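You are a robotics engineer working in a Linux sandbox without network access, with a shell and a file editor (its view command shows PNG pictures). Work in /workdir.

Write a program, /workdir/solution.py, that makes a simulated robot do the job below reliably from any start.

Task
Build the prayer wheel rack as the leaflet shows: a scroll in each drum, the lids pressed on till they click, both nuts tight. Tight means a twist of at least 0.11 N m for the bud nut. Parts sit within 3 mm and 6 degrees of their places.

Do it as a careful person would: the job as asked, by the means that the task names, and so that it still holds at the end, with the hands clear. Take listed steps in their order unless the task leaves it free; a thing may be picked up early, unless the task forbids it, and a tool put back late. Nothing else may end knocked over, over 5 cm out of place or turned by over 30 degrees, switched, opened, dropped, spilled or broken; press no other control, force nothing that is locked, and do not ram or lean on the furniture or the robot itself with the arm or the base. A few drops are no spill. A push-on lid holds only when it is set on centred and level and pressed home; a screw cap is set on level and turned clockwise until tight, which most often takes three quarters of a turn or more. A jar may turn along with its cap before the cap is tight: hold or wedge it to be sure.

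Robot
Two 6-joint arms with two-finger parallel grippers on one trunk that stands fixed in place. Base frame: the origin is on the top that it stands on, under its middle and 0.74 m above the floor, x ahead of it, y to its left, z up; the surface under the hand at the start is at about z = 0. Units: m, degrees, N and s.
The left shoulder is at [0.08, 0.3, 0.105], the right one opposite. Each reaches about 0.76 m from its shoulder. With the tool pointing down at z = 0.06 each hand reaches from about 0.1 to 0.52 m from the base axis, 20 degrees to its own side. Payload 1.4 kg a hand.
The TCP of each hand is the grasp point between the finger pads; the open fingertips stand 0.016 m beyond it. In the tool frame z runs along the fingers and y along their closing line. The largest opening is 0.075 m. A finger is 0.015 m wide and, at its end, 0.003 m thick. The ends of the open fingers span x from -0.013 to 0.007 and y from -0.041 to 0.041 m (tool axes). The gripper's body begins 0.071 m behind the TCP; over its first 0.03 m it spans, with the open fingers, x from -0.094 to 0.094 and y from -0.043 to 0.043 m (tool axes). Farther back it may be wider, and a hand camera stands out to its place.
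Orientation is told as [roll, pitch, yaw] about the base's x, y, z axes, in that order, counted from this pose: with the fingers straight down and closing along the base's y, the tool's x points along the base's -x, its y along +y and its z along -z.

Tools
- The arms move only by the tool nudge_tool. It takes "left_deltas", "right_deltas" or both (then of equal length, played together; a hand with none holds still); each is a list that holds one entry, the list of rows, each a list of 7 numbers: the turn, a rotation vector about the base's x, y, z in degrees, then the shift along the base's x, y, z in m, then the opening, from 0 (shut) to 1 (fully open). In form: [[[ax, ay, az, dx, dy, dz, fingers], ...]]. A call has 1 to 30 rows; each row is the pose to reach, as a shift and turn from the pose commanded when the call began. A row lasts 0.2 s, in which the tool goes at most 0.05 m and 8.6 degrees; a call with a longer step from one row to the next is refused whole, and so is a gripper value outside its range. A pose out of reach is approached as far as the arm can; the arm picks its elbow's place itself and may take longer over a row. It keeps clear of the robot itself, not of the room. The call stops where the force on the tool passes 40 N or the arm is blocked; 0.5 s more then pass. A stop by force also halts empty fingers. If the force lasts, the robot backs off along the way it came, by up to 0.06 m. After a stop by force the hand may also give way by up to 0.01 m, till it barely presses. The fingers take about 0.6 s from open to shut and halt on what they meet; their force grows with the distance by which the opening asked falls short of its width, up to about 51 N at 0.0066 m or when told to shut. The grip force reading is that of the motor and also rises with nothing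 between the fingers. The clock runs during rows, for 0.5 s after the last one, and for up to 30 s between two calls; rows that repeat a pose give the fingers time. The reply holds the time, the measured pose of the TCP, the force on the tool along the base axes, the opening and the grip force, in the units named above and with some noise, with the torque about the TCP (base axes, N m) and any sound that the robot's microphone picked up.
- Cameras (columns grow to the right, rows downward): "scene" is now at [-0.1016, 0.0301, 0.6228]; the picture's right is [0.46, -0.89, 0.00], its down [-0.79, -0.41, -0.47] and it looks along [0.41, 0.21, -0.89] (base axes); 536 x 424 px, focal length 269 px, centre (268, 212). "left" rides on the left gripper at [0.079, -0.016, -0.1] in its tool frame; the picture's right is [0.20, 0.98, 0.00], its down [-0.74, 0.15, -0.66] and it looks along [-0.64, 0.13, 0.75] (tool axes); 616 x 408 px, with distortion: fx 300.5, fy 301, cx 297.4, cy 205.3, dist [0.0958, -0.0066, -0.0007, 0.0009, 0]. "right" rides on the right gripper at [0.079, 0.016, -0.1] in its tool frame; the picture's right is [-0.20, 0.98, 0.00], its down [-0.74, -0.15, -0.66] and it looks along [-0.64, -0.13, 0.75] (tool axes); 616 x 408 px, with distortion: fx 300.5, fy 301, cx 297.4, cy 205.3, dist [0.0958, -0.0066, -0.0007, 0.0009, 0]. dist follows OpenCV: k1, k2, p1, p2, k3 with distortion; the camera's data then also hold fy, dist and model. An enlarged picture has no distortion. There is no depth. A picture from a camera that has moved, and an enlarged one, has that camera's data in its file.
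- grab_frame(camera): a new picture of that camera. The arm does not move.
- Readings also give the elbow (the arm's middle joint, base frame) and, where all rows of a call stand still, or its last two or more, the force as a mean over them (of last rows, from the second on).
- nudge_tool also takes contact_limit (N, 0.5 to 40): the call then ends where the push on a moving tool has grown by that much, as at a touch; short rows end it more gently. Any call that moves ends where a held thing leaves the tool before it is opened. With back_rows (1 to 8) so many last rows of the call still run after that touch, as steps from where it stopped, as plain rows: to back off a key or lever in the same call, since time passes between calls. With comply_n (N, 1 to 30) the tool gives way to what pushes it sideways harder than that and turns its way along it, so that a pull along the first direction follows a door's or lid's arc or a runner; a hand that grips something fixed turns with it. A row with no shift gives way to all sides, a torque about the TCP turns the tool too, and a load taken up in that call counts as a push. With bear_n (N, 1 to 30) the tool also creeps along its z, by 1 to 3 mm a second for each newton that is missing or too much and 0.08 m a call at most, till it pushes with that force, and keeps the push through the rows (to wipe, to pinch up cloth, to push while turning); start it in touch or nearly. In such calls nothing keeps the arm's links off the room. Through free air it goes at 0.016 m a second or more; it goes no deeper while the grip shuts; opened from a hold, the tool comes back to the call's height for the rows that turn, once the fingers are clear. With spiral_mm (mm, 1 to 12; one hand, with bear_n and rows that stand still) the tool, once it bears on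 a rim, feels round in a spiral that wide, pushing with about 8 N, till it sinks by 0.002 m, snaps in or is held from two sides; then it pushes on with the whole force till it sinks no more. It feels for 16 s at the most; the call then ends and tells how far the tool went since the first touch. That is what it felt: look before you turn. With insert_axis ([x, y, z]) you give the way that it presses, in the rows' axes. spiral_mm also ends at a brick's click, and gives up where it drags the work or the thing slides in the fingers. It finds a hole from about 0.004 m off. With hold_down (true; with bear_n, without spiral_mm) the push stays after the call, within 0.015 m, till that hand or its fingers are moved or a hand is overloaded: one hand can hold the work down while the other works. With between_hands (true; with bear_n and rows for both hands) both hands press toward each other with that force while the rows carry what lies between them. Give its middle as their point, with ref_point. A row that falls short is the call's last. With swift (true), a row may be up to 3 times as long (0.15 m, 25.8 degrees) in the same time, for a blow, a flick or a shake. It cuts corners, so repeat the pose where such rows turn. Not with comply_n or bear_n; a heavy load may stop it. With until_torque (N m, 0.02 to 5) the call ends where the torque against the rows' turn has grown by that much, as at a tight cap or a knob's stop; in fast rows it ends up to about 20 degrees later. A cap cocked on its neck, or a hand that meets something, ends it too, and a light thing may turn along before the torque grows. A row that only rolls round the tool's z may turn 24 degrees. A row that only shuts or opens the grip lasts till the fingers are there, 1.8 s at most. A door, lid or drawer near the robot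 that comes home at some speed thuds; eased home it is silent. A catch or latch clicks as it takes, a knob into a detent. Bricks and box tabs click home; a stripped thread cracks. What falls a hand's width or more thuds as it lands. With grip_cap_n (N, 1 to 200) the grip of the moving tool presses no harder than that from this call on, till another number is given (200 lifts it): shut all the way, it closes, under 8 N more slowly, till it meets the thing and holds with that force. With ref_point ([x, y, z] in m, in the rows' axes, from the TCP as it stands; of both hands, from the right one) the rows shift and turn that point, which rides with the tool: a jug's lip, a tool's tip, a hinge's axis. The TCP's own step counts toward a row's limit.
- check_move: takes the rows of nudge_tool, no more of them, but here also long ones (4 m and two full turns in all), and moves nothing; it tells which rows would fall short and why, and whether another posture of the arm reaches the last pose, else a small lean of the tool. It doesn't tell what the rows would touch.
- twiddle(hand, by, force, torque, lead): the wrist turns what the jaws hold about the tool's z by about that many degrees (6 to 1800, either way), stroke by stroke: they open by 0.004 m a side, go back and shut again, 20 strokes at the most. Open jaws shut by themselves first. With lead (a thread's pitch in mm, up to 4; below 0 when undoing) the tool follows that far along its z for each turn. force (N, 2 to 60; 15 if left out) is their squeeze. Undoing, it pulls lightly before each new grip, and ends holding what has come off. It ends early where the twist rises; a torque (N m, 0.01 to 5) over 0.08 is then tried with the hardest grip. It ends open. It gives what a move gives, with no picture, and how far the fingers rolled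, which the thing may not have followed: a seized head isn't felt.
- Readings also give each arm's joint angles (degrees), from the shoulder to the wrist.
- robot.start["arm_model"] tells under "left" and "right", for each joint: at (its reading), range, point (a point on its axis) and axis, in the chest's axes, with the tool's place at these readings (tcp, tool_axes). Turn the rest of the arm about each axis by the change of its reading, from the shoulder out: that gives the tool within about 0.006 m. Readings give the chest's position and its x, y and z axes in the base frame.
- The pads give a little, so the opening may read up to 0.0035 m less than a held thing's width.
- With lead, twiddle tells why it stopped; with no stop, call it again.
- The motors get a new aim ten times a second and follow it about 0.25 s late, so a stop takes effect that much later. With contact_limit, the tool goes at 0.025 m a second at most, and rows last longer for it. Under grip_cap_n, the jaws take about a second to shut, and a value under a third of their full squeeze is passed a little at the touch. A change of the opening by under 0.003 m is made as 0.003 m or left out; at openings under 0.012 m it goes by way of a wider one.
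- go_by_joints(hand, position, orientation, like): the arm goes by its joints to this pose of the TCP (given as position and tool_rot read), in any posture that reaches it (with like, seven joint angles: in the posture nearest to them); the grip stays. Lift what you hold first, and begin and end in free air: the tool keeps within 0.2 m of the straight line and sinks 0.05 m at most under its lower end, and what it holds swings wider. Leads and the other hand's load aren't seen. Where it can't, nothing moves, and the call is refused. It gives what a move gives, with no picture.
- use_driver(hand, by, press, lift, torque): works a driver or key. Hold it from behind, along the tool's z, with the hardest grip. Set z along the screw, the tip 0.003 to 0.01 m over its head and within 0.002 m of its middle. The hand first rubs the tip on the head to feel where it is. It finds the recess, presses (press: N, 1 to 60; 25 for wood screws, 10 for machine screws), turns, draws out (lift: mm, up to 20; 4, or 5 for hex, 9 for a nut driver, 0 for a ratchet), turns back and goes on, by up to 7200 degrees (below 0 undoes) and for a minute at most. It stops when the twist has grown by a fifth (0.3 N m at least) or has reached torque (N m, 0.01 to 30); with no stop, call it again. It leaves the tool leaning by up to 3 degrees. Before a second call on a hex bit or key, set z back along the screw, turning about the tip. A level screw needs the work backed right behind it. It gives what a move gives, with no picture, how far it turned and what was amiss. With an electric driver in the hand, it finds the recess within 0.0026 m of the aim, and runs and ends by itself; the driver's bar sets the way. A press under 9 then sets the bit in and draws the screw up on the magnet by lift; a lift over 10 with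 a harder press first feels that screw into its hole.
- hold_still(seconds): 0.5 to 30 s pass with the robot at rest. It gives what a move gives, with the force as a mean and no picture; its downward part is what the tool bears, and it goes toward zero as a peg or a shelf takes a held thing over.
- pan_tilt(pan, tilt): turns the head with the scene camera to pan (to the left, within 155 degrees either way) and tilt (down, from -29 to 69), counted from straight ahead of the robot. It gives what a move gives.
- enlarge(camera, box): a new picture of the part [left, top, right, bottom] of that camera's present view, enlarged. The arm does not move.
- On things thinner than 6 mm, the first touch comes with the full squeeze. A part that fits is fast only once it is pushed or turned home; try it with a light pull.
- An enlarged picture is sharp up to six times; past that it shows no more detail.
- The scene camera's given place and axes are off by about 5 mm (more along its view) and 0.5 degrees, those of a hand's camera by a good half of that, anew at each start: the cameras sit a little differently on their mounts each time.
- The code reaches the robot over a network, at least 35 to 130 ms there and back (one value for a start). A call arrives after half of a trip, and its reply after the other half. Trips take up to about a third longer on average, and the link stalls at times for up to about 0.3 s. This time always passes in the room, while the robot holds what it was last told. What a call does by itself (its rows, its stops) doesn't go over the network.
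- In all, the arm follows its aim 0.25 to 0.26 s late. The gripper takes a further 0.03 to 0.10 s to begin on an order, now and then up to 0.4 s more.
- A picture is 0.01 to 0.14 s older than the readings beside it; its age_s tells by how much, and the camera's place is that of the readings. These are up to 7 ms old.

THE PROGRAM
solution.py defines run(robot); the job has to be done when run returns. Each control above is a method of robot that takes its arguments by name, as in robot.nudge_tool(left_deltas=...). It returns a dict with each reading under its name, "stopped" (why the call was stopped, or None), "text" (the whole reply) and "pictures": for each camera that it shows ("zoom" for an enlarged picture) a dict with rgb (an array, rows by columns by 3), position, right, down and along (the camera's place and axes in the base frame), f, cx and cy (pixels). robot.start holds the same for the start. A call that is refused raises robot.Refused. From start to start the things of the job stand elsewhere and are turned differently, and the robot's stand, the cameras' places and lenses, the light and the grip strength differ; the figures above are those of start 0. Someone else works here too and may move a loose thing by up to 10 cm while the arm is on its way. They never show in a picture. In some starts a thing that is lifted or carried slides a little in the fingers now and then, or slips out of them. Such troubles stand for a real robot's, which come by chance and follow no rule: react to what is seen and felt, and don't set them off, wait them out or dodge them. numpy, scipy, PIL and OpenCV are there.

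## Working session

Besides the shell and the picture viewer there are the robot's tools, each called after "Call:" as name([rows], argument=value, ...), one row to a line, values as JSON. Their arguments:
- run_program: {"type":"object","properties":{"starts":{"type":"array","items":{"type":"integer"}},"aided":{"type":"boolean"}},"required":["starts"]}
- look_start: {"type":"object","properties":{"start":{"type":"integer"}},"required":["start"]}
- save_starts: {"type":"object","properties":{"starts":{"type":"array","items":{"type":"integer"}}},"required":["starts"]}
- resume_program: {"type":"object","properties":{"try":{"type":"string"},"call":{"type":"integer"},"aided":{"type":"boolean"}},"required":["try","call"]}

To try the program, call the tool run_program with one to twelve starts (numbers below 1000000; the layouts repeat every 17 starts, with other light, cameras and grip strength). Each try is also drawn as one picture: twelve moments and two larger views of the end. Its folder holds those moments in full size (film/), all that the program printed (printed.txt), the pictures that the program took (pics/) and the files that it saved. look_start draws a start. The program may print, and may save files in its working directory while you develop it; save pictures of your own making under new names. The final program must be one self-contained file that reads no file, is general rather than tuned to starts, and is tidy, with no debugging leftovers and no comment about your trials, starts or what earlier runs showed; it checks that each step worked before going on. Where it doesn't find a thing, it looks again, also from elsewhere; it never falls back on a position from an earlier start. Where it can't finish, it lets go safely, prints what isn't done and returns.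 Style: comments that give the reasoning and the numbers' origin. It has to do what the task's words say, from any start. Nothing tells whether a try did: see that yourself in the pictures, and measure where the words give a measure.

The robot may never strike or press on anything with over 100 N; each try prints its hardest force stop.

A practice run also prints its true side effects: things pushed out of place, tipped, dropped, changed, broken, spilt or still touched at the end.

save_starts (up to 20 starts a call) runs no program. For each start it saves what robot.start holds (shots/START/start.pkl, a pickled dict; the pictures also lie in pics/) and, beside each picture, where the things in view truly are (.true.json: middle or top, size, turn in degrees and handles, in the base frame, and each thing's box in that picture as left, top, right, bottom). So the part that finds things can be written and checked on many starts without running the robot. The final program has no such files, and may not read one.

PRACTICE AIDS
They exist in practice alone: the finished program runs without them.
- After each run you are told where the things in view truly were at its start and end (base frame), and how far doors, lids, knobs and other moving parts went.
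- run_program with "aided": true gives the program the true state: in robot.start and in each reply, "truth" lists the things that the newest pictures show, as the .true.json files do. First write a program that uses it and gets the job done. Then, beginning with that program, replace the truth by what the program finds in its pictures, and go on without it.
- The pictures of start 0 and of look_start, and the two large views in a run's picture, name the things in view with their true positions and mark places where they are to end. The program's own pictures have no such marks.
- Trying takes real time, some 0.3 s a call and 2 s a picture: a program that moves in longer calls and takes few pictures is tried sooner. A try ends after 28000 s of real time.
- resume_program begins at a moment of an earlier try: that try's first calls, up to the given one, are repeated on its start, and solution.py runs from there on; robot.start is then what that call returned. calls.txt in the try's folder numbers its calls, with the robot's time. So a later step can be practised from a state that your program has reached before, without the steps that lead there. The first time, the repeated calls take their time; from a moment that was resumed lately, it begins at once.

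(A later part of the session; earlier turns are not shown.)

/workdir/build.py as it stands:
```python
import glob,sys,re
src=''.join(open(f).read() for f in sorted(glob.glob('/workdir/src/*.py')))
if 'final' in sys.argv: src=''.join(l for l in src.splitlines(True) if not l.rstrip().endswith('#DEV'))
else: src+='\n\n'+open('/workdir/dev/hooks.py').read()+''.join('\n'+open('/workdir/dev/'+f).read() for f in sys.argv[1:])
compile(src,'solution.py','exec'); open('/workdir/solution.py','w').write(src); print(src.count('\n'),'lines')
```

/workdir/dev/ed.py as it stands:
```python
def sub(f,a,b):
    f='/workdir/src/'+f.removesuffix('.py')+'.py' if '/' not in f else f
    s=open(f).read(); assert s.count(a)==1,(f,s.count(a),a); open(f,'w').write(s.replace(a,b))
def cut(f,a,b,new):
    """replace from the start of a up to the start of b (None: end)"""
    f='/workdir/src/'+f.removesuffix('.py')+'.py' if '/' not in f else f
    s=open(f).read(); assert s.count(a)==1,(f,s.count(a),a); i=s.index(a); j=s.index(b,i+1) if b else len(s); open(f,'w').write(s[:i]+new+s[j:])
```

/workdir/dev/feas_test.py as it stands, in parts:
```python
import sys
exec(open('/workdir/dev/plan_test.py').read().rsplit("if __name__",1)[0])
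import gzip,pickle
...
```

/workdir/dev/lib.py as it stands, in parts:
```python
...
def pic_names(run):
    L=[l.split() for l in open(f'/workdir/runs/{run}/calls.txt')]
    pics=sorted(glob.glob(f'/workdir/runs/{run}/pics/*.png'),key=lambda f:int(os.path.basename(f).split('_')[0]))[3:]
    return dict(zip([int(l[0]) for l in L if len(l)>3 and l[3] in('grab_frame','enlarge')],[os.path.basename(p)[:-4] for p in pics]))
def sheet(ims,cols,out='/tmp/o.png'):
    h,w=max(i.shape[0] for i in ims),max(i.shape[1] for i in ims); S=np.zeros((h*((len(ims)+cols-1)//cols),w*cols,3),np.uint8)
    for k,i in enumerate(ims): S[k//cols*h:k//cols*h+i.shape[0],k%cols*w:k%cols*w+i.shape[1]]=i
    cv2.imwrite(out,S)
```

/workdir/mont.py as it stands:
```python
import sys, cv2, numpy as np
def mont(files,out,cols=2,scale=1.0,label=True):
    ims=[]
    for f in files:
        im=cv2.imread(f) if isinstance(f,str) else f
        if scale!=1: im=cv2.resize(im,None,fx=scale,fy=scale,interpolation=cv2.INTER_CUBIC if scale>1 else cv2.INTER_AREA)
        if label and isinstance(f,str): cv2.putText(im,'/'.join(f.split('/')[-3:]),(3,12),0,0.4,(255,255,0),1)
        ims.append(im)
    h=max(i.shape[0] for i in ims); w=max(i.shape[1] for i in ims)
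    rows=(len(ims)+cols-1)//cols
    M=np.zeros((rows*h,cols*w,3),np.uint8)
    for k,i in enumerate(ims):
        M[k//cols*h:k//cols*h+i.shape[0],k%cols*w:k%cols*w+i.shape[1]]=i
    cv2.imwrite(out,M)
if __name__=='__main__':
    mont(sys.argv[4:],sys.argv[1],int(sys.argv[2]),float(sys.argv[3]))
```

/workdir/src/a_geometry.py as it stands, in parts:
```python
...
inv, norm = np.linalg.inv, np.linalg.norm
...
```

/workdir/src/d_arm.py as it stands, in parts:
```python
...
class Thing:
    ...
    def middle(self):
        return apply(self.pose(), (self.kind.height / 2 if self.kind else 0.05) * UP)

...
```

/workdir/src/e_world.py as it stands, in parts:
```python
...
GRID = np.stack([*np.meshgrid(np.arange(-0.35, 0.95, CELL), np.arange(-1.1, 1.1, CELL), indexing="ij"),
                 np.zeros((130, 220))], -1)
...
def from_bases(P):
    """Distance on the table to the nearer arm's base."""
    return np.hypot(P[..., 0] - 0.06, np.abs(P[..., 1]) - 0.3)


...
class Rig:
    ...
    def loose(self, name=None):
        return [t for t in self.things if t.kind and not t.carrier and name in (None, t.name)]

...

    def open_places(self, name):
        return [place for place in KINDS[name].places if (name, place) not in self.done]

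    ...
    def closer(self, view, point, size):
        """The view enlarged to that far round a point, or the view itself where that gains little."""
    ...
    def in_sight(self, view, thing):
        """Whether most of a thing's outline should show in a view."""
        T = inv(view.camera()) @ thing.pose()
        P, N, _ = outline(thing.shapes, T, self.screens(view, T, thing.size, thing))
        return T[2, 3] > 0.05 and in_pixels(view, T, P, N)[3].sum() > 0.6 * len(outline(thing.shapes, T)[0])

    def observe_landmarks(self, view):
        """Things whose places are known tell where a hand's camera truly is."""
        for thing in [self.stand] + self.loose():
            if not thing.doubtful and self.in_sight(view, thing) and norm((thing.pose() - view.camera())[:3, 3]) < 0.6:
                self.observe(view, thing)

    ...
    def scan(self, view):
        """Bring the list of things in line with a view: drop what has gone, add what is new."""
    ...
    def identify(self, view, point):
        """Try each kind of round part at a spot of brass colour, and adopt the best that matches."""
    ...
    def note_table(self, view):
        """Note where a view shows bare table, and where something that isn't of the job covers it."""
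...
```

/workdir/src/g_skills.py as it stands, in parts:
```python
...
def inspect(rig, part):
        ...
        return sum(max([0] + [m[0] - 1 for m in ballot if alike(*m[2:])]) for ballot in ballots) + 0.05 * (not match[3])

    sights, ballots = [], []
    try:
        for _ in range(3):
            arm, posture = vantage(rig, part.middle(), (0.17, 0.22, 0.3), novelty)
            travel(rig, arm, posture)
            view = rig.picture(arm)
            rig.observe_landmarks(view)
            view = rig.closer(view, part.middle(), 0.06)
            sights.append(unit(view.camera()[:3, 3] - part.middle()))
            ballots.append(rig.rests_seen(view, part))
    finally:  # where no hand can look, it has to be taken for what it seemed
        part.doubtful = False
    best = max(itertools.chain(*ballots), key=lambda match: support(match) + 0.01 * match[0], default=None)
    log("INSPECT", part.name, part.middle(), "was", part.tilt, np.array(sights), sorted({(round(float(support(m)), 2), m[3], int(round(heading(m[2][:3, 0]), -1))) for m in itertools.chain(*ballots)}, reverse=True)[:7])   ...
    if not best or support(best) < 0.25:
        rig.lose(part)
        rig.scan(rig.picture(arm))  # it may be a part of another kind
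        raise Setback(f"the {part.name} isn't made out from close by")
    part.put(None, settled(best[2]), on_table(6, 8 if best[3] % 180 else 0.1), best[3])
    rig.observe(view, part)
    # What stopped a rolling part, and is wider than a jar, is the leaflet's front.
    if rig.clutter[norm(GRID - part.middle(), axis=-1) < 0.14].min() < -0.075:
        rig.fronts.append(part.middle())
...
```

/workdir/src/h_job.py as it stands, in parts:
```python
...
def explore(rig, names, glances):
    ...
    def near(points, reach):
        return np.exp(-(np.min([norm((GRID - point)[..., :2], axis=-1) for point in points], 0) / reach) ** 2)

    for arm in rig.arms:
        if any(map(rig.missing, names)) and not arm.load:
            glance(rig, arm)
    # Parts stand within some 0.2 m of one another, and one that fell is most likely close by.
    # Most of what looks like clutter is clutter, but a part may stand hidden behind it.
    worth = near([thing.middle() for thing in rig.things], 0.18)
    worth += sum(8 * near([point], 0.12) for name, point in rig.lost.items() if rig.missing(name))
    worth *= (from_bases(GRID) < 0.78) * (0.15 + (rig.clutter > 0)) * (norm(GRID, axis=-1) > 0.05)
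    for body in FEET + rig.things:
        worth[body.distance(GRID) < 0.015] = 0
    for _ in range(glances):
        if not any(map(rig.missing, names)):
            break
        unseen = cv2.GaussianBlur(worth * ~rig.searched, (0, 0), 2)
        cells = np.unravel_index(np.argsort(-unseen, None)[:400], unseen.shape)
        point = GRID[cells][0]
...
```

```bash
cd /workdir; grep -nE "explore|found|SETBACK|lost" runs/047_start1006/log.txt | cut -c1-150 | head -60; ls runs/047_start1006/ck | head -20; ls runs/047_start1006/pics | wc -l
```

```text
9:  16   15.1 found scroll [ 0.0929 -0.1637  0.0185] tilt 0 heading 0
12:  19   15.1 found drum [ 0.3515 -0.0242  0.024 ] tilt 0 heading 0
15:  20   15.1 found lid [0.1686 0.0861 0.013 ] tilt 0 heading -0
18:  22   15.1 found scroll [0.3395 0.1177 0.0185] tilt 0 heading 0
22:  24   15.1 found nut [ 0.0545 -0.0603  0.0135] tilt 0 heading 0
26:  27   15.1 found bush [ 0.374  -0.1906  0.0045] tilt 0 heading 0
29:  28   15.1 found bush [0.4325 0.0002 0.0045] tilt 0 heading 0
30:  30   22.8 lost bush [ 0.3741 -0.1906  0.0045]
33:  31   22.8 found stand [ 0.2998 -0.2302  0.05  ] tilt 0 heading 90
36:  32   22.8 found rail [ 0.2086 -0.2195  0.0075] tilt 0 heading 85
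40:  34   22.8 found scroll [ 0.4116 -0.4824  0.0185] tilt 0 heading -0
45:  35   22.8 found drum [ 0.4708 -0.1804  0.024 ] tilt 0 heading -0
48:  36   22.8 found lid [ 0.3599 -0.5811  0.013 ] tilt 0 heading 0
53:  43   29.9 found lid [ 0.1182 -0.5146  0.013 ] tilt 0 heading 0
57:  45   29.9 found nut [ 0.1555 -0.6715  0.0135] tilt 0 heading -0
67:  46   29.9 found bush [ 0.3792 -0.1899  0.0045] tilt 0 heading -0
105:  87   75.6 found lid [ 0.2566 -0.663   0.013 ] tilt 0 heading -0
106:  88   75.6 explore [ 0.54 -0.2   0.  ] 1.6797488522353268 ['bush', 'drum']
110:  94   85.8 explore [ 0.18 -0.49  0.  ] 0.9020027228325473 ['bush', 'drum']
116: 100   92.3 found bush [ 0.1732 -0.4807  0.0045] tilt 0 heading 0
117: 100   92.3 explore [ 0.36 -0.13  0.  ] 0.5797490780491171 ['drum']
125: 104  100.7 explore [0.05 0.   0.  ] 0.17415766024754076 ['drum']
459: 366  330.4 SETBACK no drum is to be found 
471: 390  342.8 explore [ 0.18 -0.49  0.  ] 0.9104294367348904 ['drum']
475: 395  350.0 explore [ 0.37 -0.18  0.  ] 0.3257962287409326 ['drum']
479: 402  355.6 explore [0.05 0.   0.  ] 0.30405258250921174 ['drum']
491: 412  366.4 explore [ 0.45 -0.51  0.  ] 0.1953041843277998 ['drum']
499: 422  375.2 explore [ 0.36 -0.13  0.  ] 0.14783311164116422 ['drum']
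504: 428  384.9 explore [0.02 0.04 0.  ] 0.11267414170643465 ['drum']
511: 437  397.8 explore [0.13 0.34 0.  ] 0.09404410708216727 ['drum']
516: 446  409.3 explore [ 0.11 -0.47  0.  ] 0.07548838056332761 ['drum']
523: 453  419.7 found drum [ 0.1162 -0.4957  0.024 ] tilt 0 heading -0
1004.pkl.gz
1015.pkl.gz
1026.pkl.gz
1037.pkl.gz
1048.pkl.gz
1059.pkl.gz
1071.pkl.gz
1108.pkl.gz
1120.pkl.gz
113.pkl.gz
1132.pkl.gz
1138.pkl.gz
1143.pkl.gz
1166.pkl.gz
1180.pkl.gz
1191.pkl.gz
1202.pkl.gz
1213.pkl.gz
1224.pkl.gz
1235.pkl.gz
1008
```

```bash
cd /workdir; sed -n 49,56p runs/047_start1006/log.txt | cut -c1-170; sed -n 110,117p runs/047_start1006/log.txt | cut -c1-170;  sed -n 471,475p runs/047_start1006/log.txt | cut -c1-170; sed -n 516,530p runs/047_start1006/log.txt | cut -c1-170; grep -n "fit lid" runs/047_start1006/log.txt | head -30 | cut -c1-130
```

```text
  42   29.9 fit stand scene OK share 0.68 n 447 maha 4.1 d [-0.19 -0.03  0.06 -1.22 -4.28  2.25] sd [0.1709 0.3295 0.4627] f 656 swell -0.22
  43   29.9   like ['nut'] [ 0.1242 -0.527   0.0008] share 0.50 fill 0.94 spill 0.58 wood 0.32
  43   29.9   like ['lid'] [ 0.118  -0.5145  0.0009] share 0.54 fill 0.74 spill 0.10 wood 0.63
  43   29.9 fit lid scene OK share 0.52 n 89 maha 0.6 d [-0.31 -0.12 -0.   -0.25  0.53  1.08] sd [0.82 1.57 2.11] f 1382 swell 0.27
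  43   29.9 found lid [ 0.1182 -0.5146  0.013 ] tilt 0 heading 0
  44   29.9   like ['bush'] [ 0.6425 -0.7121  0.0002] share 0.48 fill 0.97 spill 0.51 wood 0.29
  45   29.9   like ['nut'] [ 0.1552 -0.6706  0.0008] share 0.84 fill 0.90 spill 0.00 wood 1.00
  45   29.9 fit nut scene OK share 0.84 n 82 maha 0.5 d [-0.1  -0.4  -0.   -3.67  7.96  8.88] sd [3.41 7.44 7.55] f 1382 swell 0.13
  94   85.8 explore [ 0.18 -0.49  0.  ] 0.9020027228325473 ['bush', 'drum']
  94   85.8 travel right try 0 rows 24 room 0.062 [0.06 0.1 ] [-38.23  -5.85 115.75  73.88 -10.73  71.05]
  97   92.3 follow right miss [ 0.23 -0.05  0.15  0.02  0.13 -0.05] mm [ 0.34  1.25 -0.53] way [-1.  1.  1. -1.  1.  1.] 
  98   92.3 fit lid right OK share 0.72 n 115 maha 4.3 d [ 0.33  0.53  0.34  0.91  3.53 -5.73] sd [1.47 0.55 1.31] f 300 swell -0.29
 100   92.3   like ['bush'] [ 0.1728 -0.4807  0.0008] share 0.78 fill 0.86 spill 0.00 wood 1.00
 100   92.3 fit bush right OK share 0.78 n 81 maha 0.2 d [-0.13  0.08  0.01  0.04  0.03  0.64] sd [0.28 0.17 1.33] f 679 swell 0.07
 100   92.3 found bush [ 0.1732 -0.4807  0.0045] tilt 0 heading 0
 100   92.3 explore [ 0.36 -0.13  0.  ] 0.5797490780491171 ['drum']
 390  342.8 explore [ 0.18 -0.49  0.  ] 0.9104294367348904 ['drum']
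 390  342.8 travel right try 0 rows 10 room 0.066 [0.07 0.08] [-37.88  -6.72 116.64  74.   -10.25  71.07]
 393  350.0 follow right miss [ 0.18  0.12  0.06 -0.2   0.05 -0.47] mm [ 0.9009  0.4844 -0.8081] way [ 1.  1.  1. -1. -1.  1.] 
 394  350.0 fit lid right OK share 0.69 n 148 maha 2.8 d [ 0.3   0.32  0.31  1.54  2.66 -3.52] sd [1.25 0.47 1.11] f 300 swell -0.20
 395  350.0 explore [ 0.37 -0.18  0.  ] 0.3257962287409326 ['drum']
 446  409.3 explore [ 0.11 -0.47  0.  ] 0.07548838056332761 ['drum']
 446  409.3 travel right try 0 rows 38 room 0.054 [0.05 0.06] [-76.74 -12.   118.8   74.64   0.17 -22.05]
 451  419.7 follow right miss [ 0.14 -0.4   0.2  -0.14 -0.07  0.05] mm [0.0782 0.4142 0.1941] way [ 1.  1.  1. -1. -1. -1.] 
 452  419.7 fit lid right OK share 0.44 n 138 maha 30.6 d [  0.51   1.39  -0.41 -14.89   5.28  -3.96] sd [0.23 0.78 1.25] f 300 swell -0.06
 453  419.7   like ['lid'] [ 0.1093 -0.5217  0.0028] share 0.48 fill 0.65 spill 0.07 wood 0.62
 453  419.7   like ['drum'] [ 0.1168 -0.4939  0.004 ] share 0.72 fill 0.67 spill 0.00 wood 0.99
 453  419.7 fit drum right OK share 0.72 n 204 maha 11.7 d [-1.1  -0.46  0.02 -0.03  0.05  3.93] sd [0.0828 0.1666 0.2263] f 696 swell 0.21
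 453  419.7 found drum [ 0.1162 -0.4957  0.024 ] tilt 0 heading -0
 454  419.7 CHECKPOINT drum real 467
 454  419.7 choose drum 0 take 0.14 give 0.69
 454  419.7 PLAN drum [ 0.1162 -0.4957  0.    ] right grasp 6 facing -96 lean 0 cost 1.47 None
 454  419.7 travel right try 0 rows 4 room 0.022 [0.06 0.02] [-69.05 -34.61 135.62  53.45 -14.28 -26.9 ]
 457  425.0 follow right miss [ 0.25  0.21 -0.22 -0.05  0.38  0.  ] mm [ 2.23 -0.43  0.55] way [ 1. -1.  1. -1. -1. -1.] 
 458  425.0 fit drum right OK share 0.72 n 174 maha 12.1 d [ 0.43  0.6  -0.22 -7.82  3.68 -0.07] sd [0.1722 0.4341 0.3178] f 300 swell 0.13
 459  425.0 fit drum right OK share 0.80 n 175 maha 4.3 d [ 0.22 -0.04 -0.06  0.07  0.8   0.3 ] sd [0.0742 0.1843 0.1337] f 699 swell 0.31
14:  20   15.1 fit lid scene OK share 0.68 n 138 maha 2.1 d [ 0.18 -0.05 -0.01  0.88  0.05 -4.29] sd [0.97 0.1  2.03] f 1382 swell
47:  36   22.8 fit lid scene OK share 0.62 n 138 maha 1.0 d [ 0.15  0.2   0.    0.67 -0.86 -2.22] sd [1.38 1.78 1.86] f 1378 swell
52:  43   29.9 fit lid scene OK share 0.52 n 89 maha 0.6 d [-0.31 -0.12 -0.   -0.25  0.53  1.08] sd [0.82 1.57 2.11] f 1382 swell 
99:  86   75.6 fit lid right OK share 0.76 n 144 maha 5.3 d [-0.49  0.22  0.55 -0.32 -1.04  2.14] sd [0.9117 0.7105 0.9998] f 300 
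104:  87   75.6 fit lid right OK share 0.80 n 148 maha 1.0 d [-0.08  0.18  0.02 -0.14  0.28 -1.02] sd [0.3    0.6141 0.614 ] f 121
113:  98   92.3 fit lid right OK share 0.72 n 115 maha 4.3 d [ 0.33  0.53  0.34  0.91  3.53 -5.73] sd [1.47 0.55 1.31] f 300 swell
177: 141  153.2 fit lid right BAD share 0.24 n 127 maha 0.7 d [ 0.04 -0.09 -0.03 -0.33  1.62 -1.52] sd [0.7822 0.9516 0.807 ] f 30
186: 151  163.8 fit lid right BAD share 0.18 n 82 maha 1.0 d [-0.    0.15 -0.01 -2.4  -1.46  0.44] sd [0.28 0.63 1.46] f 300 swell
468: 389  342.8 fit lid right OK share 0.78 n 144 maha 3.0 d [-0.22  0.08  0.38  0.16 -0.72  0.9 ] sd [0.8235 0.6294 0.8922] f 300
470: 389  342.8 fit lid right OK share 0.76 n 148 maha 5.7 d [-0.13 -0.05  0.02  0.59 -0.64  0.02] sd [0.3537 0.658  0.664 ] f 300
474: 394  350.0 fit lid right OK share 0.69 n 148 maha 2.8 d [ 0.3   0.32  0.31  1.54  2.66 -3.52] sd [1.25 0.47 1.11] f 300 swell
488: 411  366.4 fit lid right OK share 0.77 n 144 maha 4.4 d [-0.26  0.11  0.43  0.05 -0.63  1.27] sd [0.7825 0.5917 0.8391] f 300
490: 411  366.4 fit lid right OK share 0.76 n 148 maha 1.9 d [-0.06  0.02  0.01  0.36 -0.44 -0.13] sd [0.3475 0.6454 0.6516] f 300
497: 419  375.2 fit lid right OK share 0.76 n 138 maha 1.5 d [-0.14  0.11  0.23  1.31 -1.02 -0.55] sd [0.6895 0.7559 0.7927] f 300
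498: 419  375.2 fit lid right OK share 0.67 n 138 maha 2.8 d [ 0.03 -0.15 -0.12 -0.89  0.64  0.32] sd [0.2712 0.749  0.5918] f 300
509: 437  397.8 fit lid left OK share 0.76 n 117 maha 1.1 d [ 0.08  0.2   0.04  0.96 -0.42 -2.69] sd [0.84 0.39 2.12] f 300 swell 
519: 452  419.7 fit lid right OK share 0.44 n 138 maha 30.6 d [  0.51   1.39  -0.41 -14.89   5.28  -3.96] sd [0.23 0.78 1.25] f 30
757: 636  567.6 fit lid right OK share 0.74 n 138 maha 0.3 d [-0.17 -0.05  0.01  0.5  -1.22  0.43] sd [0.1997 0.45   0.6738] f 300
758: 637  567.6 fit lid right OK share 0.82 n 138 maha 30.4 d [ 0.13  0.04 -0.05 -0.33  0.23  1.76] sd [0.0701 0.1533 0.2199] f 10
760: 640  569.8 fit lid right OK share 0.78 n 132 maha 0.4 d [-0.03  0.11 -0.02 -0.44 -0.23 -0.2 ] sd [0.157  0.3571 0.3951] f 300
761: 641  569.8 fit lid right OK share 0.83 n 132 maha 4.8 d [ 0.1   0.08 -0.02 -0.27  0.34 -0.02] sd [0.0677 0.1492 0.1612] f 978
764: 644  571.6 fit lid right OK share 0.81 n 126 maha 0.9 d [ 0.07  0.03 -0.04 -0.42 -0.3  -0.68] sd [0.1486 0.3381 0.2879] f 300
765: 645  571.6 fit lid right OK share 0.80 n 126 maha 0.3 d [ 0.08  0.   -0.02 -0.07  0.01 -0.  ] sd [0.0725 0.1551 0.1306] f 944
769: 649  575.3 fit lid right OK share 0.83 n 107 maha 0.7 d [ 0.16  0.8   0.01 -0.56 -0.11 -0.19] sd [0.4194 0.1043 0.3275] f 300
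770: 650  575.3 fit lid right OK share 0.83 n 107 maha 0.5 d [ 0.02 -0.15 -0.   -0.23  0.04  0.22] sd [0.1859 0.0503 0.1378] f 944
775: 654  581.6 fit lid right OK share 0.85 n 106 maha 0.2 d [ 0.03  0.03 -0.    0.03  0.08 -0.03] sd [0.2167 0.0786 0.1717] f 300
776: 655  581.6 fit lid right OK share 0.83 n 106 maha 0.3 d [ 0.01 -0.13 -0.   -0.01 -0.03  0.04] sd [0.1509 0.046  0.1155] f 940
779: 658  584.0 fit lid right OK share 0.72 n 106 maha 0.1 d [ 0.01 -0.03  0.    0.06  0.   -0.06] sd [0.1941 0.0781 0.1619] f 300
780: 659  584.0 fit lid right OK share 0.76 n 106 maha 0.1 d [ 0.05 -0.05  0.   -0.01  0.01  0.03] sd [0.1449 0.0473 0.1116] f 940
786: 662  586.1 fit lid right OK share 0.75 n 106 maha 0.1 d [ 0.01  0.    0.    0.05  0.03 -0.06] sd [0.1885 0.0807 0.1539] f 300
```

```bash
cd /workdir; cat > /tmp/e.py <<'E'
import sys; sys.path.insert(0,'/workdir/dev')
from ed import *
sub('e_world','''    def open_places(self, name):
''','''    def suspects(self):
        """Where there seem to be too many of a kind, one of them is in truth something else."""
        return [part for part in self.loose() if len(self.loose(part.name)) > len(self.open_places(part.name))]

    def open_places(self, name):
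''')
sub('h_job','''    rig.observe_landmarks(view)
    rig.scan(view)
    rig.note_table(view)
''','''    rig.observe_landmarks(view)
    for part in rig.suspects():
        if rig.in_sight(view, part) and norm(part.middle() - view.camera()[:3, 3]) < 0.45:
            rig.things.remove(part)
            if not rig.identify(rig.closer(view, part.middle(), 0.06), part.middle()):
                rig.things.append(part)
    rig.scan(view)
    rig.note_table(view)
''')
sub('h_job','''    worth *= (from_bases(GRID) < 0.78)''','''    worth += sum(3 * near([part.middle()], 0.06) for part in rig.suspects())
    worth *= (from_bases(GRID) < 0.78)''')
E
python /tmp/e.py; ls runs/047_start1006/ck | sort -n | head -14 | tr '\n' ' '; cat res; cat dev/hooks.py | head -120
```

```text
113.pkl.gz 137.pkl.gz 152.pkl.gz 187.pkl.gz 193.pkl.gz 198.pkl.gz 229.pkl.gz 235.pkl.gz 240.pkl.gz 271.pkl.gz 277.pkl.gz 282.pkl.gz 313.pkl.gz 319.pkl.gz #!/bin/bash
sed "s/RUN/$1/; s/CALL/$2/" /workdir/dev/${3:-x_res.py} > /workdir/dev/x_tmp.py; cd /workdir; python build.py x_tmp.py
import pickle as _pk, os as _os, time as _time
np.set_printoptions(linewidth=250,precision=3,suppress=True)
class DEV: keep=True; f=None; calls=0; clock=0; truth=[]; n=0; pic=0; t0=_time.time(); quiet=False; rig=None; ft=[]; cmds=[]
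def log(*a):
    if DEV.quiet: return
    if DEV.f is None: DEV.f=open('log.txt','w')
    print('%4d %6.1f'%(DEV.calls,DEV.clock),*[np.array2string(x,precision=4 if np.abs(x).max()<1 and x.shape==(3,) else 2,separator=' ',max_line_width=300) if isinstance(x,np.ndarray) and x.size else x for x in a],file=DEV.f,flush=True)
def crash():
    import traceback; return 'CRASH '+traceback.format_exc().replace('\n',' | ')[-900:]
def count_call(name,reply):
    DEV.calls+=1; DEV.clock=reply.get('clock',DEV.clock)
    if reply.get('truth'): DEV.truth=reply['truth']
    t=reply['text']
    if name=='nudge_tool' and DEV.rig:
        for a in DEV.rig.arms: DEV.ft.append((DEV.calls,a.hand,reply[a.hand+'_joint angles'],reply.get(a.hand+'_mean force'),reply[a.hand+'_ft_force'],reply[a.hand+'_torque'],a.load is not None))
    if reply.get('stopped') or 'leant' in t or name not in('nudge_tool','grab_frame','enlarge','pan_tilt','check_move') or 'sound' in t.lower() or 'hear' in t.lower() or 'microphone' in t.lower(): log('TEXT',name,' | '.join(l for l in t.split('\n') if not l.startswith(('left_','right_','chest','clock','head pan')))[:700])
NAMES={'stand':'wheel stand','bush':'bearing bush','drum':'wheel drum','scroll':'paper scroll','lid':'drum lid','rail':'top rail','nut':'bud nut'}
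def report(rig,arm=None):
    x=rig.belief.x
    if arm: s=x[arm.slot]; log("calib",arm.hand,"zero",s[:6],"sag",s[6:10],"offset",s[10:13]*1000,"play",s[13:19],"drift",s[19:]*1000); return
    for t in rig.things: log('thing',t.name,t.pose()[:3,3],round(float(heading(t.pose()[:3,0])),1),type(t.carrier).__name__)
    im=np.dstack([np.maximum(rig.bare*120,(rig.walls<0)*255),rig.bare*120,rig.covered*120+(rig.clutter<0)*130]).astype(np.uint8)
    for t in rig.things: cv2.circle(im,tuple(int(v) for v in (t.pose()[1::-1,3]-GRID[0,0,1::-1])/CELL),2,(0,255,0),-1)
    cv2.imwrite('map.png',cv2.resize(im[::-1,::-1],None,fx=3,fy=3,interpolation=0))
def shape_name(s): return ([k for k in SHAPES if SHAPES[k][0] is s[0]]+[None])[0]
def show_fit(view,shapes,prior,T,others,cov,after,share,count,good):
    name=shape_name(shapes) or 'fingers'; d=gap(prior,T)
    log('fit',name,view.arm.hand if view.arm else 'scene','OK' if good else 'BAD','share %.2f n %d maha %.1f'%(share,count,d@inv(cov)@d),'d',d*np.r_[[57.3]*3,[1000]*3],'sd',np.sqrt(np.diag(after))[3:]*1000,'f %d swell %.2f'%(view.f[0],fit.last['swell']))
    if name=='fingers' and good or DEV.quiet: return
    if not hasattr(view,'im'): view.im=cv2.resize(cv2.cvtColor(view.picture['rgb'],cv2.COLOR_RGB2BGR),None,fx=1.5,fy=1.5,interpolation=cv2.INTER_CUBIC); view.no=DEV.calls; cv2.putText(view.im,str(view.no),(5,20),0,0.7,(255,255,0),2)
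    P,M,C=outline(shapes,T,others); uv,n,g,ok=in_pixels(view,T,P,M)
    for p in uv[ok]: cv2.circle(view.im,tuple(int(x) for x in np.round(((p+.5)*1.5-.5)*8)),6,(0,255,0) if good else (255,0,255),-1,cv2.LINE_AA,3)
    _os.makedirs('fits',exist_ok=True); cv2.imwrite('fits/%04d.jpg'%view.no,view.im)
    if view.arm:
        DEV.n+=1; pic=dict(view.picture); pic['rgb']=cv2.imencode('.png',pic['rgb'])[1] if not good or DEV.keep else None
        if pic['rgb'] is not None: pic['done']=list(DEV.rig.done) if DEV.rig else []; _pk.dump((pic,name,prior,T,cov,[(p,shape_name(s) or view.arm.width) for p,s in others],share,good),open('fits/%04d_%s_%d.pkl'%(view.no,name,DEV.n),'wb'))

def dump_rig(rig):
    th=rig.things; ref=lambda c: None if c is None else ('arm',rig.arms.index(c)) if isinstance(c,Arm) else ('thing',th.index(c))
    skip=('rig','belief','robot','arms','things','stand','shapes','kind','carrier','load')
    own=lambda o:{k:v for k,v in vars(o).items() if k not in skip}
    return dict(calls=DEV.calls,rig=own(rig),belief=vars(rig.belief),stand=ref(rig.stand),arms=[(own(a),ref(a.load)) for a in rig.arms],things=[(own(t),ref(t.carrier)) for t in th])
def load_rig(robot,d):
    rig=Rig.__new__(Rig); rig.clicked=False; rig.chance=np.random.default_rng(0); rig.done=[]; rig.lost={}; rig.fronts=[]; rig.casts=dict(scene=0,left=0,right=0); rig.pale,rig.printed=np.zeros((2,)+GRID.shape[:2],bool); rig.walls=np.full(GRID.shape[:2],0.5,np.float32); vars(rig).update(d['rig']); rig.robot=robot; rig.belief=Belief(); vars(rig.belief).update(d['belief'])
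    rig.arms=[Arm.__new__(Arm) for _ in d['arms']]; rig.things=[Thing.__new__(Thing) for _ in d['things']]
    get=lambda r: None if r is None else (rig.arms if r[0]=='arm' else rig.things)[r[1]]
    for a,(v,l) in zip(rig.arms,d['arms']): a.aim=None; a.shunned=[]; a.bumps=[]; vars(a).update(v); a.rig=rig; a.belief=rig.belief; a.load=get(l)
    for t,(v,c) in zip(rig.things,d['things']): t.turns=0; t.tilt=0; t.rest=np.eye(4); t.doubtful=False; vars(t).update(v); t.belief=rig.belief; t.shapes=SHAPES[t.name]; t.kind=(TIPPED if t.tilt else KINDS).get(t.name); t.carrier=get(c); t.bias=t.bias if hasattr(t,'bias') else rig.belief.add(np.diag([0.035,0.035,0.015])**2*({'nut':1}.get(t.name,0.01))**2)
    rig.stand=get(d['stand']); [rig.finish(t) for t in list(rig.things) if getattr(t,'fast',0)]; rig.stand.shapes=assembly(rig.done); DEV.calls=d['calls']; DEV.rig=rig; [a.take(robot.start) for a in rig.arms if robot and 'left_position' in robot.start]; return rig
def checkpoint(rig,tag):
    DEV.rig=rig
    if DEV.quiet: return
    _os.makedirs('ck',exist_ok=True); import gzip
    with gzip.open('ck/%d.pkl.gz'%DEV.calls,'wb',compresslevel=1) as f: _pk.dump(dump_rig(rig),f)
    log('CHECKPOINT',tag,'real %.0f'%(_time.time()-DEV.t0)); _pk.dump((DEV.ft,DEV.cmds),open('ft.pkl','wb'))
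def resume(robot,path):
    import gzip
    return load_rig(robot,_pk.load(gzip.open('/workdir/runs/'+path)))
def truth_error(rig,arm,part,more=False):
    T=[t for t in DEV.truth if t['name']==NAMES[part.name]]; S=[t for t in DEV.truth if t['name']=='wheel stand']
    if not T or not S: return
    c=apply(part.pose(),part.kind.height/2*UP); t=min(T,key=lambda t:norm(t['centre']-c))
    e=(c-apply(rig.stand.pose(),0.06585*UP))-(np.array(t['centre'])-S[0]['centre'])
    cam=(arm.pose()@arm.lens)[:3,3]; v=unit(c-cam); l=unit(np.cross(UP,v)); u=np.cross(v,l)
    log('ERR',part.name,'view %.1f lat %.1f up %.1f dist %.0f | z %.1f'%(e@v/MM,e@l/MM,e@u/MM,norm(c-cam)/MM,e[2]/MM),'true',np.array(t['centre'])/MM,{k:v for k,v in t.items() if k not in('name','centre','size','box')} if more else '','stand',S[0]['centre'],S[0].get('yaw',''))
def keep_view(rig,view,part):
    if DEV.quiet: return
    _os.makedirs('insp',exist_ok=True); pic=dict(view.picture); pic['rgb']=cv2.imencode('.png',pic['rgb'])[1]
    T=[t for t in DEV.truth if t['name']==NAMES[part.name]]
    _pk.dump((pic,rig.arms.index(view.arm),dump_rig(rig),part.name,part.middle(),T),open('insp/%04d.pkl'%DEV.calls,'wb'))
```

```bash
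cd /workdir; python build.py && cp -r src bak/src_048 && python -c "import solution" && OMP_NUM_THREADS=1 timeout 200 python dev/plan_test.py 9 1 2>&1 | tail -3 | cut -c1-200; df -h /workdir | tail -1
```

```text
2691 lines
9 1 done 15 clock 374 real 37 
/dev/vda        252G   30G   52G  37% /
```

Call:
run_program(starts=[1012,1006,1024,1028,1035,1036], aided=true)

```text
start 1012: the program ran to its end; ended at 1197 s after 1322 calls; force stops 0; side effects: none; picture: runs/048_start1012/film.png
truly, at the start (base frame, m): wheel stand middle [0.324, 0.155, 0.066], turned -163.0 degrees; bearing bush middle [0.259, 0.327, 0.005], turned 81.0 degrees; bearing bush middle [-0.002, 0.458, 0.005], turned -173.0 degrees; wheel drum middle [0.452, 0.339, 0.024], turned -170.0 degrees; paper scroll middle [0.363, -0.201, 0.019], turned -70.0 degrees; bearing bush middle [0.206, -0.298, 0.005], turned -87.0 degrees; wheel drum middle [0.119, -0.141, 0.024], turned -134.0 degrees; top rail middle [0.12, 0.077, 0.008], turned 92.0 degrees; drum lid middle [0.157, 0.305, 0.013], turned 135.0 degrees; drum lid middle [0.297, -0.039, 0.013], turned -62.0 degrees; drum lid middle [0.392, -0.366, 0.013], turned -1.0 degrees; bud nut middle [0.295, 0.422, 0.014], turned -104.0 degrees; bud nut middle [0.264, -0.186, 0.014], turned 67.0 degrees; lid middle [0.635, -0.43, 0.104], turned -90.0 degrees; lid middle [0.545, -0.53, 0.104], turned -90.0 degrees; ochre jar middle [0.635, -0.43, 0.054], turned -90.0 degrees
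truly, at the end (base frame, m): wheel stand middle [0.324, 0.155, 0.066], turned -163.0 degrees; wheel drum middle [0.251, 0.134, 0.059], turned -71.0 degrees; wheel drum middle [0.397, 0.177, 0.059], turned -165.0 degrees; wheel drum middle [0.325, 0.155, 0.059], turned -58.0 degrees; top rail middle [0.324, 0.155, 0.114], turned -163.0 degrees; drum lid middle [0.325, 0.155, 0.09], turned 175.0 degrees; drum lid middle [0.397, 0.177, 0.09], turned -32.0 degrees; drum lid middle [0.251, 0.134, 0.09], turned 69.0 degrees; bud nut middle [0.201, 0.119, 0.135], turned 170.0 degrees; bud nut middle [0.447, 0.192, 0.135], turned 124.0 degrees; lid middle [0.545, -0.53, 0.104], turned -90.0 degrees; cinnabar jar middle [0.545, -0.53, 0.054], turned -90.0 degrees; lid middle [0.585, 0.61, 0.065], turned -90.0 degrees
scroll: the left arm stopped: stopped in row 7 (left hand): the held thing left the tool; the commanded pose is now the measured one
The rack is built.

start 1006: the program ran to its end; ended at 1309 s after 1399 calls; force stops 0; side effects: none; picture: runs/048_start1006/film.png
truly, at the start (base frame, m): wheel stand middle [0.297, -0.235, 0.066], turned -90.0 degrees; bearing bush middle [0.376, -0.192, 0.005], turned 137.0 degrees; wheel drum middle [0.355, -0.027, 0.024], turned -137.0 degrees; paper scroll middle [0.342, 0.115, 0.019], turned -10.0 degrees; bearing bush middle [0.435, -0.002, 0.005], turned -71.0 degrees; wheel drum middle [0.469, -0.187, 0.024], turned 49.0 degrees; paper scroll middle [0.096, -0.165, 0.019], turned 37.0 degrees; bearing bush middle [0.171, -0.484, 0.005], turned -59.0 degrees; wheel drum middle [0.101, -0.489, 0.024], turned -111.0 degrees; paper scroll middle [0.409, -0.489, 0.019], turned 164.0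 degrees; top rail middle [0.207, -0.225, 0.008], turned -95.0 degrees; drum lid middle [0.171, 0.084, 0.013], turned 148.0 degrees; drum lid middle [0.357, -0.587, 0.013], turned -15.0 degrees; drum lid middle [0.252, -0.664, 0.013], turned -65.0 degrees; bud nut middle [0.057, -0.061, 0.014], turned 114.0 degrees; bud nut middle [0.15, -0.672, 0.014], turned 157.0 degrees
truly, at the end (base frame, m): wheel stand middle [0.297, -0.235, 0.066], turned -90.0 degrees; wheel drum middle [0.297, -0.159, 0.059], turned -95.0 degrees; wheel drum middle [0.298, -0.312, 0.059], turned -17.0 degrees; paper scroll middle [0.298, -0.16, 0.057], turned 80.0 degrees; wheel drum middle [0.297, -0.235, 0.059], turned 16.0 degrees; paper scroll middle [0.297, -0.235, 0.057], turned -166.0 degrees; top rail middle [0.298, -0.236, 0.114], turned -90.0 degrees; drum lid middle [0.298, -0.312, 0.09], turned 70.0 degrees; drum lid middle [0.297, -0.235, 0.09], turned 51.0 degrees; drum lid middle [0.297, -0.159, 0.09], turned 25.0 degrees; bud nut middle [0.298, -0.363, 0.135], turned -49.0 degrees; bud nut middle [0.297, -0.107, 0.135], turned -102.0 degrees
bush: the right arm stopped: stopped in row 6 (right hand): the held thing left the tool; the commanded pose is now the measured one
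lid: the lid isn't made out from close by
The rack is built.

start 1024: the program ran to its end; ended at 1263 s after 1420 calls; force stops 0; side effects: none; picture: runs/048_start1024/film.png
truly, at the start (base frame, m): wheel stand middle [0.362, -0.205, 0.066], turned -47.0 degrees; bearing bush middle [0.387, -0.111, 0.005], turned -160.0 degrees; wheel drum middle [0.16, -0.015, 0.024], turned -84.0 degrees; paper scroll middle [0.074, 0.072, 0.019], turned 55.0 degrees; bearing bush middle [0.206, -0.273, 0.005], turned 86.0 degrees; wheel drum middle [0.013, -0.175, 0.024], turned -52.0 degrees; paper scroll middle [0.301, -0.39, 0.019], turned -20.0 degrees; wheel drum middle [0.752, -0.379, 0.024], turned 121.0 degrees; paper scroll middle [0.48, -0.173, 0.019], turned -163.0 degrees; top rail middle [0.31, -0.276, 0.008], turned 136.0 degrees; drum lid middle [0.077, -0.058, 0.013], turned 176.0 degrees; drum lid middle [0.658, -0.226, 0.013], turned 98.0 degrees; drum lid middle [0.571, -0.5, 0.013], turned -127.0 degrees; bud nut middle [0.243, -0.036, 0.014], turned 117.0 degrees; bud nut middle [0.656, -0.537, 0.014], turned -126.0 degrees; lid middle [0.194, 0.421, 0.065], turned -45.0 degrees
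truly, at the end (base frame, m): wheel stand middle [0.362, -0.205, 0.066], turned -47.0 degrees; wheel drum middle [0.413, -0.261, 0.059], turned -179.0 degrees; wheel drum middle [0.31, -0.15, 0.059], turned -62.0 degrees; wheel drum middle [0.362, -0.205, 0.059], turned 152.0 degrees; top rail middle [0.361, -0.205, 0.114], turned 133.0 degrees; drum lid middle [0.31, -0.15, 0.09], turned 130.0 degrees; drum lid middle [0.413, -0.261, 0.09], turned 87.0 degrees; drum lid middle [0.362, -0.205, 0.09], turned -91.0 degrees; bud nut middle [0.275, -0.112, 0.135], turned 112.0 degrees; bud nut middle [0.449, -0.299, 0.135], turned -115.0 degrees
The rack is built.

start 1028: the program ran to its end; ended at 1331 s after 1393 calls; force stops 0; side effects: none; picture: runs/048_start1028/film.png
truly, at the start (base frame, m): wheel stand middle [0.44, -0.235, 0.066], turned -49.0 degrees; bearing bush middle [0.43, -0.105, 0.005], turned 169.0 degrees; wheel drum middle [-0.072, -0.083, 0.024], turned -138.0 degrees; paper scroll middle [0.029, -0.142, 0.019], turned 66.0 degrees; bearing bush middle [0.404, -0.021, 0.005], turned -45.0 degrees; wheel drum middle [0.179, -0.06, 0.024], turned -73.0 degrees; paper scroll middle [0.583, -0.437, 0.019], turned 102.0 degrees; bearing bush middle [0.505, -0.418, 0.005], turned -164.0 degrees; wheel drum middle [0.668, -0.67, 0.024], turned 79.0 degrees; paper scroll middle [0.513, -0.482, 0.019], turned 47.0 degrees; top rail middle [0.275, -0.387, 0.008], turned 10.0 degrees; drum lid middle [0.257, 0.112, 0.013], turned 32.0 degrees; drum lid middle [0.684, -0.543, 0.013], turned -97.0 degrees; drum lid middle [0.652, -0.311, 0.013], turned -178.0 degrees; bud nut middle [0.271, -0.112, 0.014], turned 104.0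 degrees; bud nut middle [0.419, -0.426, 0.014], turned 46.0 degrees
truly, at the end (base frame, m): wheel stand middle [0.44, -0.235, 0.066], turned -49.0 degrees; bearing bush middle [0.44, -0.235, 0.031], turned 179.0 degrees; wheel drum middle [0.44, -0.236, 0.059], turned 138.0 degrees; bearing bush middle [0.49, -0.293, 0.031], turned -107.0 degrees; wheel drum middle [0.39, -0.178, 0.059], turned -151.0 degrees; paper scroll middle [0.44, -0.235, 0.057], turned 125.0 degrees; bearing bush middle [0.39, -0.178, 0.031], turned -112.0 degrees; wheel drum middle [0.49, -0.292, 0.059], turned 137.0 degrees; paper scroll middle [0.489, -0.292, 0.057], turned 79.0 degrees; top rail middle [0.44, -0.234, 0.114], turned -49.0 degrees; drum lid middle [0.39, -0.178, 0.09], turned -7.0 degrees; drum lid middle [0.49, -0.292, 0.09], turned -74.0 degrees; drum lid middle [0.44, -0.236, 0.09], turned -141.0 degrees; bud nut middle [0.356, -0.138, 0.135], turned 58.0 degrees; bud nut middle [0.523, -0.332, 0.135], turned 61.0 degrees
drum: the right arm fell short
drum: the right hand doesn't come to rest at the drum
The rack is built.

start 1035: the simulator could not run this start; take another

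start 1036: the program ran to its end; ended at 1227 s after 1344 calls; force stops 0; side effects: none; picture: runs/048_start1036/film.png
truly, at the start (base frame, m): wheel stand middle [0.456, -0.239, 0.066], turned -47.0 degrees; bearing bush middle [0.358, -0.074, 0.005], turned 33.0 degrees; wheel drum middle [0.185, -0.052, 0.024], turned 60.0 degrees; paper scroll middle [0.057, -0.125, 0.019], turned -88.0 degrees; bearing bush middle [0.273, -0.042, 0.005], turned -82.0 degrees; wheel drum middle [0.428, -0.05, 0.024], turned -76.0 degrees; paper scroll middle [0.333, -0.37, 0.019], turned -31.0 degrees; bearing bush middle [0.63, -0.291, 0.005], turned -160.0 degrees; wheel drum middle [0.708, -0.567, 0.024], turned -121.0 degrees; paper scroll middle [0.462, -0.521, 0.019], turned -133.0 degrees; top rail middle [0.381, -0.28, 0.008], turned -45.0 degrees; drum lid middle [0.248, 0.018, 0.013], turned 48.0 degrees; drum lid middle [0.539, -0.471, 0.013], turned 101.0 degrees; drum lid middle [0.653, -0.432, 0.013], turned -85.0 degrees; bud nut middle [0.265, -0.358, 0.014], turned -35.0 degrees; bud nut middle [0.792, -0.472, 0.014], turned -168.0 degrees
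truly, at the end (base frame, m): wheel stand middle [0.455, -0.24, 0.066], turned -48.0 degrees; bearing bush middle [0.405, -0.184, 0.031], turned 71.0 degrees; wheel drum middle [0.404, -0.184, 0.059], turned -36.0 degrees; wheel drum middle [0.507, -0.296, 0.059], turned -124.0 degrees; paper scroll middle [0.508, -0.296, 0.057], turned -22.0 degrees; bearing bush middle [0.506, -0.296, 0.031], turned 174.0 degrees; wheel drum middle [0.455, -0.24, 0.059], turned -73.0 degrees; paper scroll middle [0.455, -0.24, 0.057], turned -98.0 degrees; top rail middle [0.455, -0.239, 0.114], turned 132.0 degrees; drum lid middle [0.404, -0.184, 0.09], turned 12.0 degrees; drum lid middle [0.455, -0.24, 0.09], turned 137.0 degrees; drum lid middle [0.507, -0.296, 0.09], turned -85.0 degrees; bud nut middle [0.369, -0.145, 0.135], turned 5.0 degrees; bud nut middle [0.542, -0.334, 0.135], turned -178.0 degrees
The rack is built.
```

```bash
cd /workdir; ls -d runs/048*; ls runs/048_start1035 2>/dev/null | head; tail -3 runs/048_start1035/log.txt 2>/dev/null | cut -c1-200; for r in 1012 1006 1024 1028 1036; do echo == $r; grep -E "SETBACK|TIGHT|FINISHED|RAKE" runs/048_start$r/log.txt | cut -c1-170; done; grep -E "explore|found (lid|drum)" runs/048_start1006/log.txt | cut -c1-120 | head -24
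```

```text
runs/048_start1006
runs/048_start1012
runs/048_start1024
runs/048_start1028
runs/048_start1036
== 1012
 422  329.2 SETBACK the left arm stopped: stopped in row 7 (left hand): the held thing left the tool; the commanded pose is now the measured one 
1050  913.0 TIGHT [0.25 0.3 ] height -0.1
1317 1191.1 TIGHT [0.25 0.16 0.17 0.29] height -0.1
1322 1197.1 FINISHED [] real 2688 cpu 168
== 1006
 271  246.7 SETBACK the right arm stopped: stopped in row 6 (right hand): the held thing left the tool; the commanded pose is now the measured one 
 651  560.6 SETBACK the lid isn't made out from close by 
1117 1016.2 TIGHT [0.49 0.6 ] height 0.6
1394 1302.5 TIGHT [0.32 0.31] height 2.2
1399 1308.7 FINISHED [] real 2834 cpu 205
== 1024
1049  902.9 TIGHT [0.1366 0.2453 0.2352] height 0.1
1415 1256.5 TIGHT [0.1729 0.2353 0.2438] height 0.1
1420 1263.4 FINISHED [] real 2833 cpu 162
== 1028
 309  281.8 SETBACK the right arm fell short 
 363  327.1 SETBACK the right hand doesn't come to rest at the drum 
1051  972.0 TIGHT [0.3  0.25] height 0.3
1388 1323.8 TIGHT [0.22 0.22] height -0.2
1393 1330.7 FINISHED [] real 3020 cpu 176
== 1036
 656  505.6 RAKE nut [ 0.794  -0.4709  0.0135] right cost 0.66
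1002  887.4 TIGHT [0.12 0.19 0.16 0.25 0.26] height -0.3
1339 1220.4 TIGHT [0.12 0.18 0.19 0.27 0.27] height 0.2
1344 1226.8 FINISHED [] real 2997 cpu 153
  19   15.0 found drum [ 0.3518 -0.0243  0.024 ] tilt 0 heading 0
  20   15.0 found lid [0.1688 0.0859 0.013 ] tilt 0 heading -0
  36   22.6 found drum [ 0.4701 -0.1808  0.024 ] tilt 0 heading 0
  37   22.6 found lid [ 0.3599 -0.5817  0.013 ] tilt 0 heading 0
  44   29.4 found lid [ 0.1176 -0.5142  0.013 ] tilt 0 heading 0
  88   74.3 found lid [ 0.2564 -0.6627  0.013 ] tilt 0 heading -0
  89   74.3 explore [ 0.17 -0.49  0.  ] 1.8601309143421776 ['bush', 'drum']
  94   84.1 found lid [ 0.3611 -0.5855  0.013 ] tilt 0 heading -0
  96   84.1 explore [ 0.54 -0.2   0.  ] 1.595069221095728 ['drum']
 105   92.6 explore [ 0.37 -0.41  0.  ] 0.19815572897804976 ['drum']
 112  102.3 found lid [ 0.2566 -0.6643  0.013 ] tilt 0 heading -0
 113  102.3 explore [0.38 0.13 0.  ] 0.1895663259950812 ['drum']
 282  253.0 found drum [ 0.1043 -0.4888  0.024 ] tilt 0 heading -0
 299  260.8 found lid [ 0.3607 -0.5855  0.013 ] tilt 0 heading -0
 300  260.8 found lid [ 0.2559 -0.6632  0.013 ] tilt 0 heading 0
 303  260.8 explore [ 0.18 -0.49  0.  ] 9.831562899759838 ['bush']
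 308  273.3 found lid [ 0.3619 -0.586   0.013 ] tilt 0 heading 0
```

```bash
cd /workdir; awk '$1>=89 && $1<=97' runs/048_start1006/log.txt | cut -c1-170; awk '$1>=303 && $1<=312' runs/048_start1006/log.txt | cut -c1-170; cat > /tmp/t.py <<'E'
exec(open('/workdir/dev/lib.py').read())
run='048_start1006'; N=pic_names(run)
ims=[cv2.imread(f'/workdir/runs/{run}/pics/{N[k]}.png') for k in sorted(N) if 92<=k<=96]
sheet(ims,2)
E
OMP_NUM_THREADS=1 python /tmp/t.py
```

```text
  89   74.3 explore [ 0.17 -0.49  0.  ] 1.8601309143421776 ['bush', 'drum']
  89   74.3 travel right try 0 rows 12 room 0.041 [0.08 0.04] [-27.43  -9.4  122.91  72.64 -20.68  71.68]
  92   84.1 follow right miss [ 0.13 -0.1  -0.11 -0.04 -0.02 -0.28] mm [0.7848 0.0937 0.7074] way [ 1.  1.  1. -1. -1.  1.] 
  93   84.1 fit lid right OK share 0.68 n 148 maha 6.5 d [ 0.79  0.73  0.28  1.17  2.42 -7.96] sd [1.27 0.61 1.28] f 300 swell -0.13
  94   84.1   like ['bush'] [ 0.3762 -0.5926  0.001 ] share 0.51 fill 0.96 spill 0.61 wood 0.30
  94   84.1   like ['bush'] [ 0.378  -0.5935  0.0073] share 0.55 fill 0.95 spill 0.61 wood 0.31
  94   84.1   like ['lid'] [ 0.3596 -0.5847  0.0017] share 0.79 fill 0.90 spill 0.01 wood 0.99
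  94   84.1 fit lid right OK share 0.79 n 148 maha 0.9 d [-0.02  0.02 -0.02  0.19 -0.09  1.49] sd [0.586  0.2876 0.6054] f 743 swell 0.15
  94   84.1 found lid [ 0.3611 -0.5855  0.013 ] tilt 0 heading -0
  95   84.1   like ['bush'] [ 0.0892 -0.4724  0.0108] share 0.50 fill 0.86 spill 0.36 wood 0.60
  96   84.1   like ['bush'] [ 0.1733 -0.4815  0.0001] share 0.86 fill 0.89 spill 0.00 wood 1.00
  96   84.1 fit bush right OK share 0.86 n 83 maha 1.0 d [ 0.18 -0.54 -0.06  0.01 -0.   -0.15] sd [0.15 0.07 1.19] f 711 swell 0.07
  96   84.1 found bush [ 0.1731 -0.4818  0.0045] tilt 0 heading -0
  96   84.1 explore [ 0.54 -0.2   0.  ] 1.595069221095728 ['drum']
  96   84.1 travel right try 0 rows 27 room 0.049 [0.05 0.05] [ 31.84  34.83  58.44  82.55 -30.15  99.08]
 303  260.8   like ['bush'] [ 0.5686 -0.8167  0.01  ] share 0.50 fill 0.00 spill 0.00 wood 0.92
 303  260.8 explore [ 0.18 -0.49  0.  ] 9.831562899759838 ['bush']
 303  260.8 travel right try 0 rows 12 room 0.068 [0.07 0.08] [-36.97 -10.82 119.92  72.88 -10.87  82.15]
 306  273.3 follow right miss [ 0.27  0.22 -0.12 -0.38  0.07 -0.25] mm [ 2.5  -0.36 -0.42] way [ 1.  1.  1. -1. -1.  1.] 
 307  273.3 fit rail right OK share 0.72 n 170 maha 1.0 d [ 0.02 -0.08  0.04  2.16  1.6   0.48] sd [0.9841 0.1963 0.7835] f 300 swell -0.46
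 307  273.3 fit lid right OK share 0.60 n 148 maha 2.3 d [ 0.09 -0.19  0.01 -0.17  1.45 -0.62] sd [0.6977 0.2518 0.6637] f 300 swell 0.31
 308  273.3   like ['bush'] [ 0.3788 -0.5911 -0.0001] share 0.50 fill 0.94 spill 0.57 wood 0.33
 308  273.3   like ['lid'] [ 0.3636 -0.5865 -0.0021] share 0.80 fill 0.89 spill 0.00 wood 1.00
 308  273.3 fit lid right OK share 0.80 n 148 maha 3.1 d [ 0.12  0.41  0.05 -0.47  0.16 -1.63] sd [0.5654 0.1938 0.5344] f 737 swell -0.16
 308  273.3 found lid [ 0.3619 -0.586   0.013 ] tilt 0 heading 0
 309  273.3   like ['bush'] [ 0.1878 -0.4768  0.0002] share 0.80 fill 0.87 spill 0.00 wood 1.00
 309  273.3 fit bush right OK share 0.80 n 81 maha 0.0 d [-0.08  0.08 -0.    0.02  0.02  0.09] sd [0.215  0.1716 0.8817] f 711 swell 0.03
 309  273.3 found bush [ 0.1879 -0.4767  0.0045] tilt 0 heading -0
 309  273.3 CHECKPOINT bush real 354
 309  273.3 travel right try 0 rows 5 room 0.033 [0.08 0.03] [-60.34 -12.63 129.99  57.73  18.91  68.52]
 312  279.3 follow right miss [-0.06  0.03  0.01 -0.13 -0.31  0.18] mm [-0.74 -1.17 -0.19] way [-1. -1.  1. -1.  1. -1.] 
```

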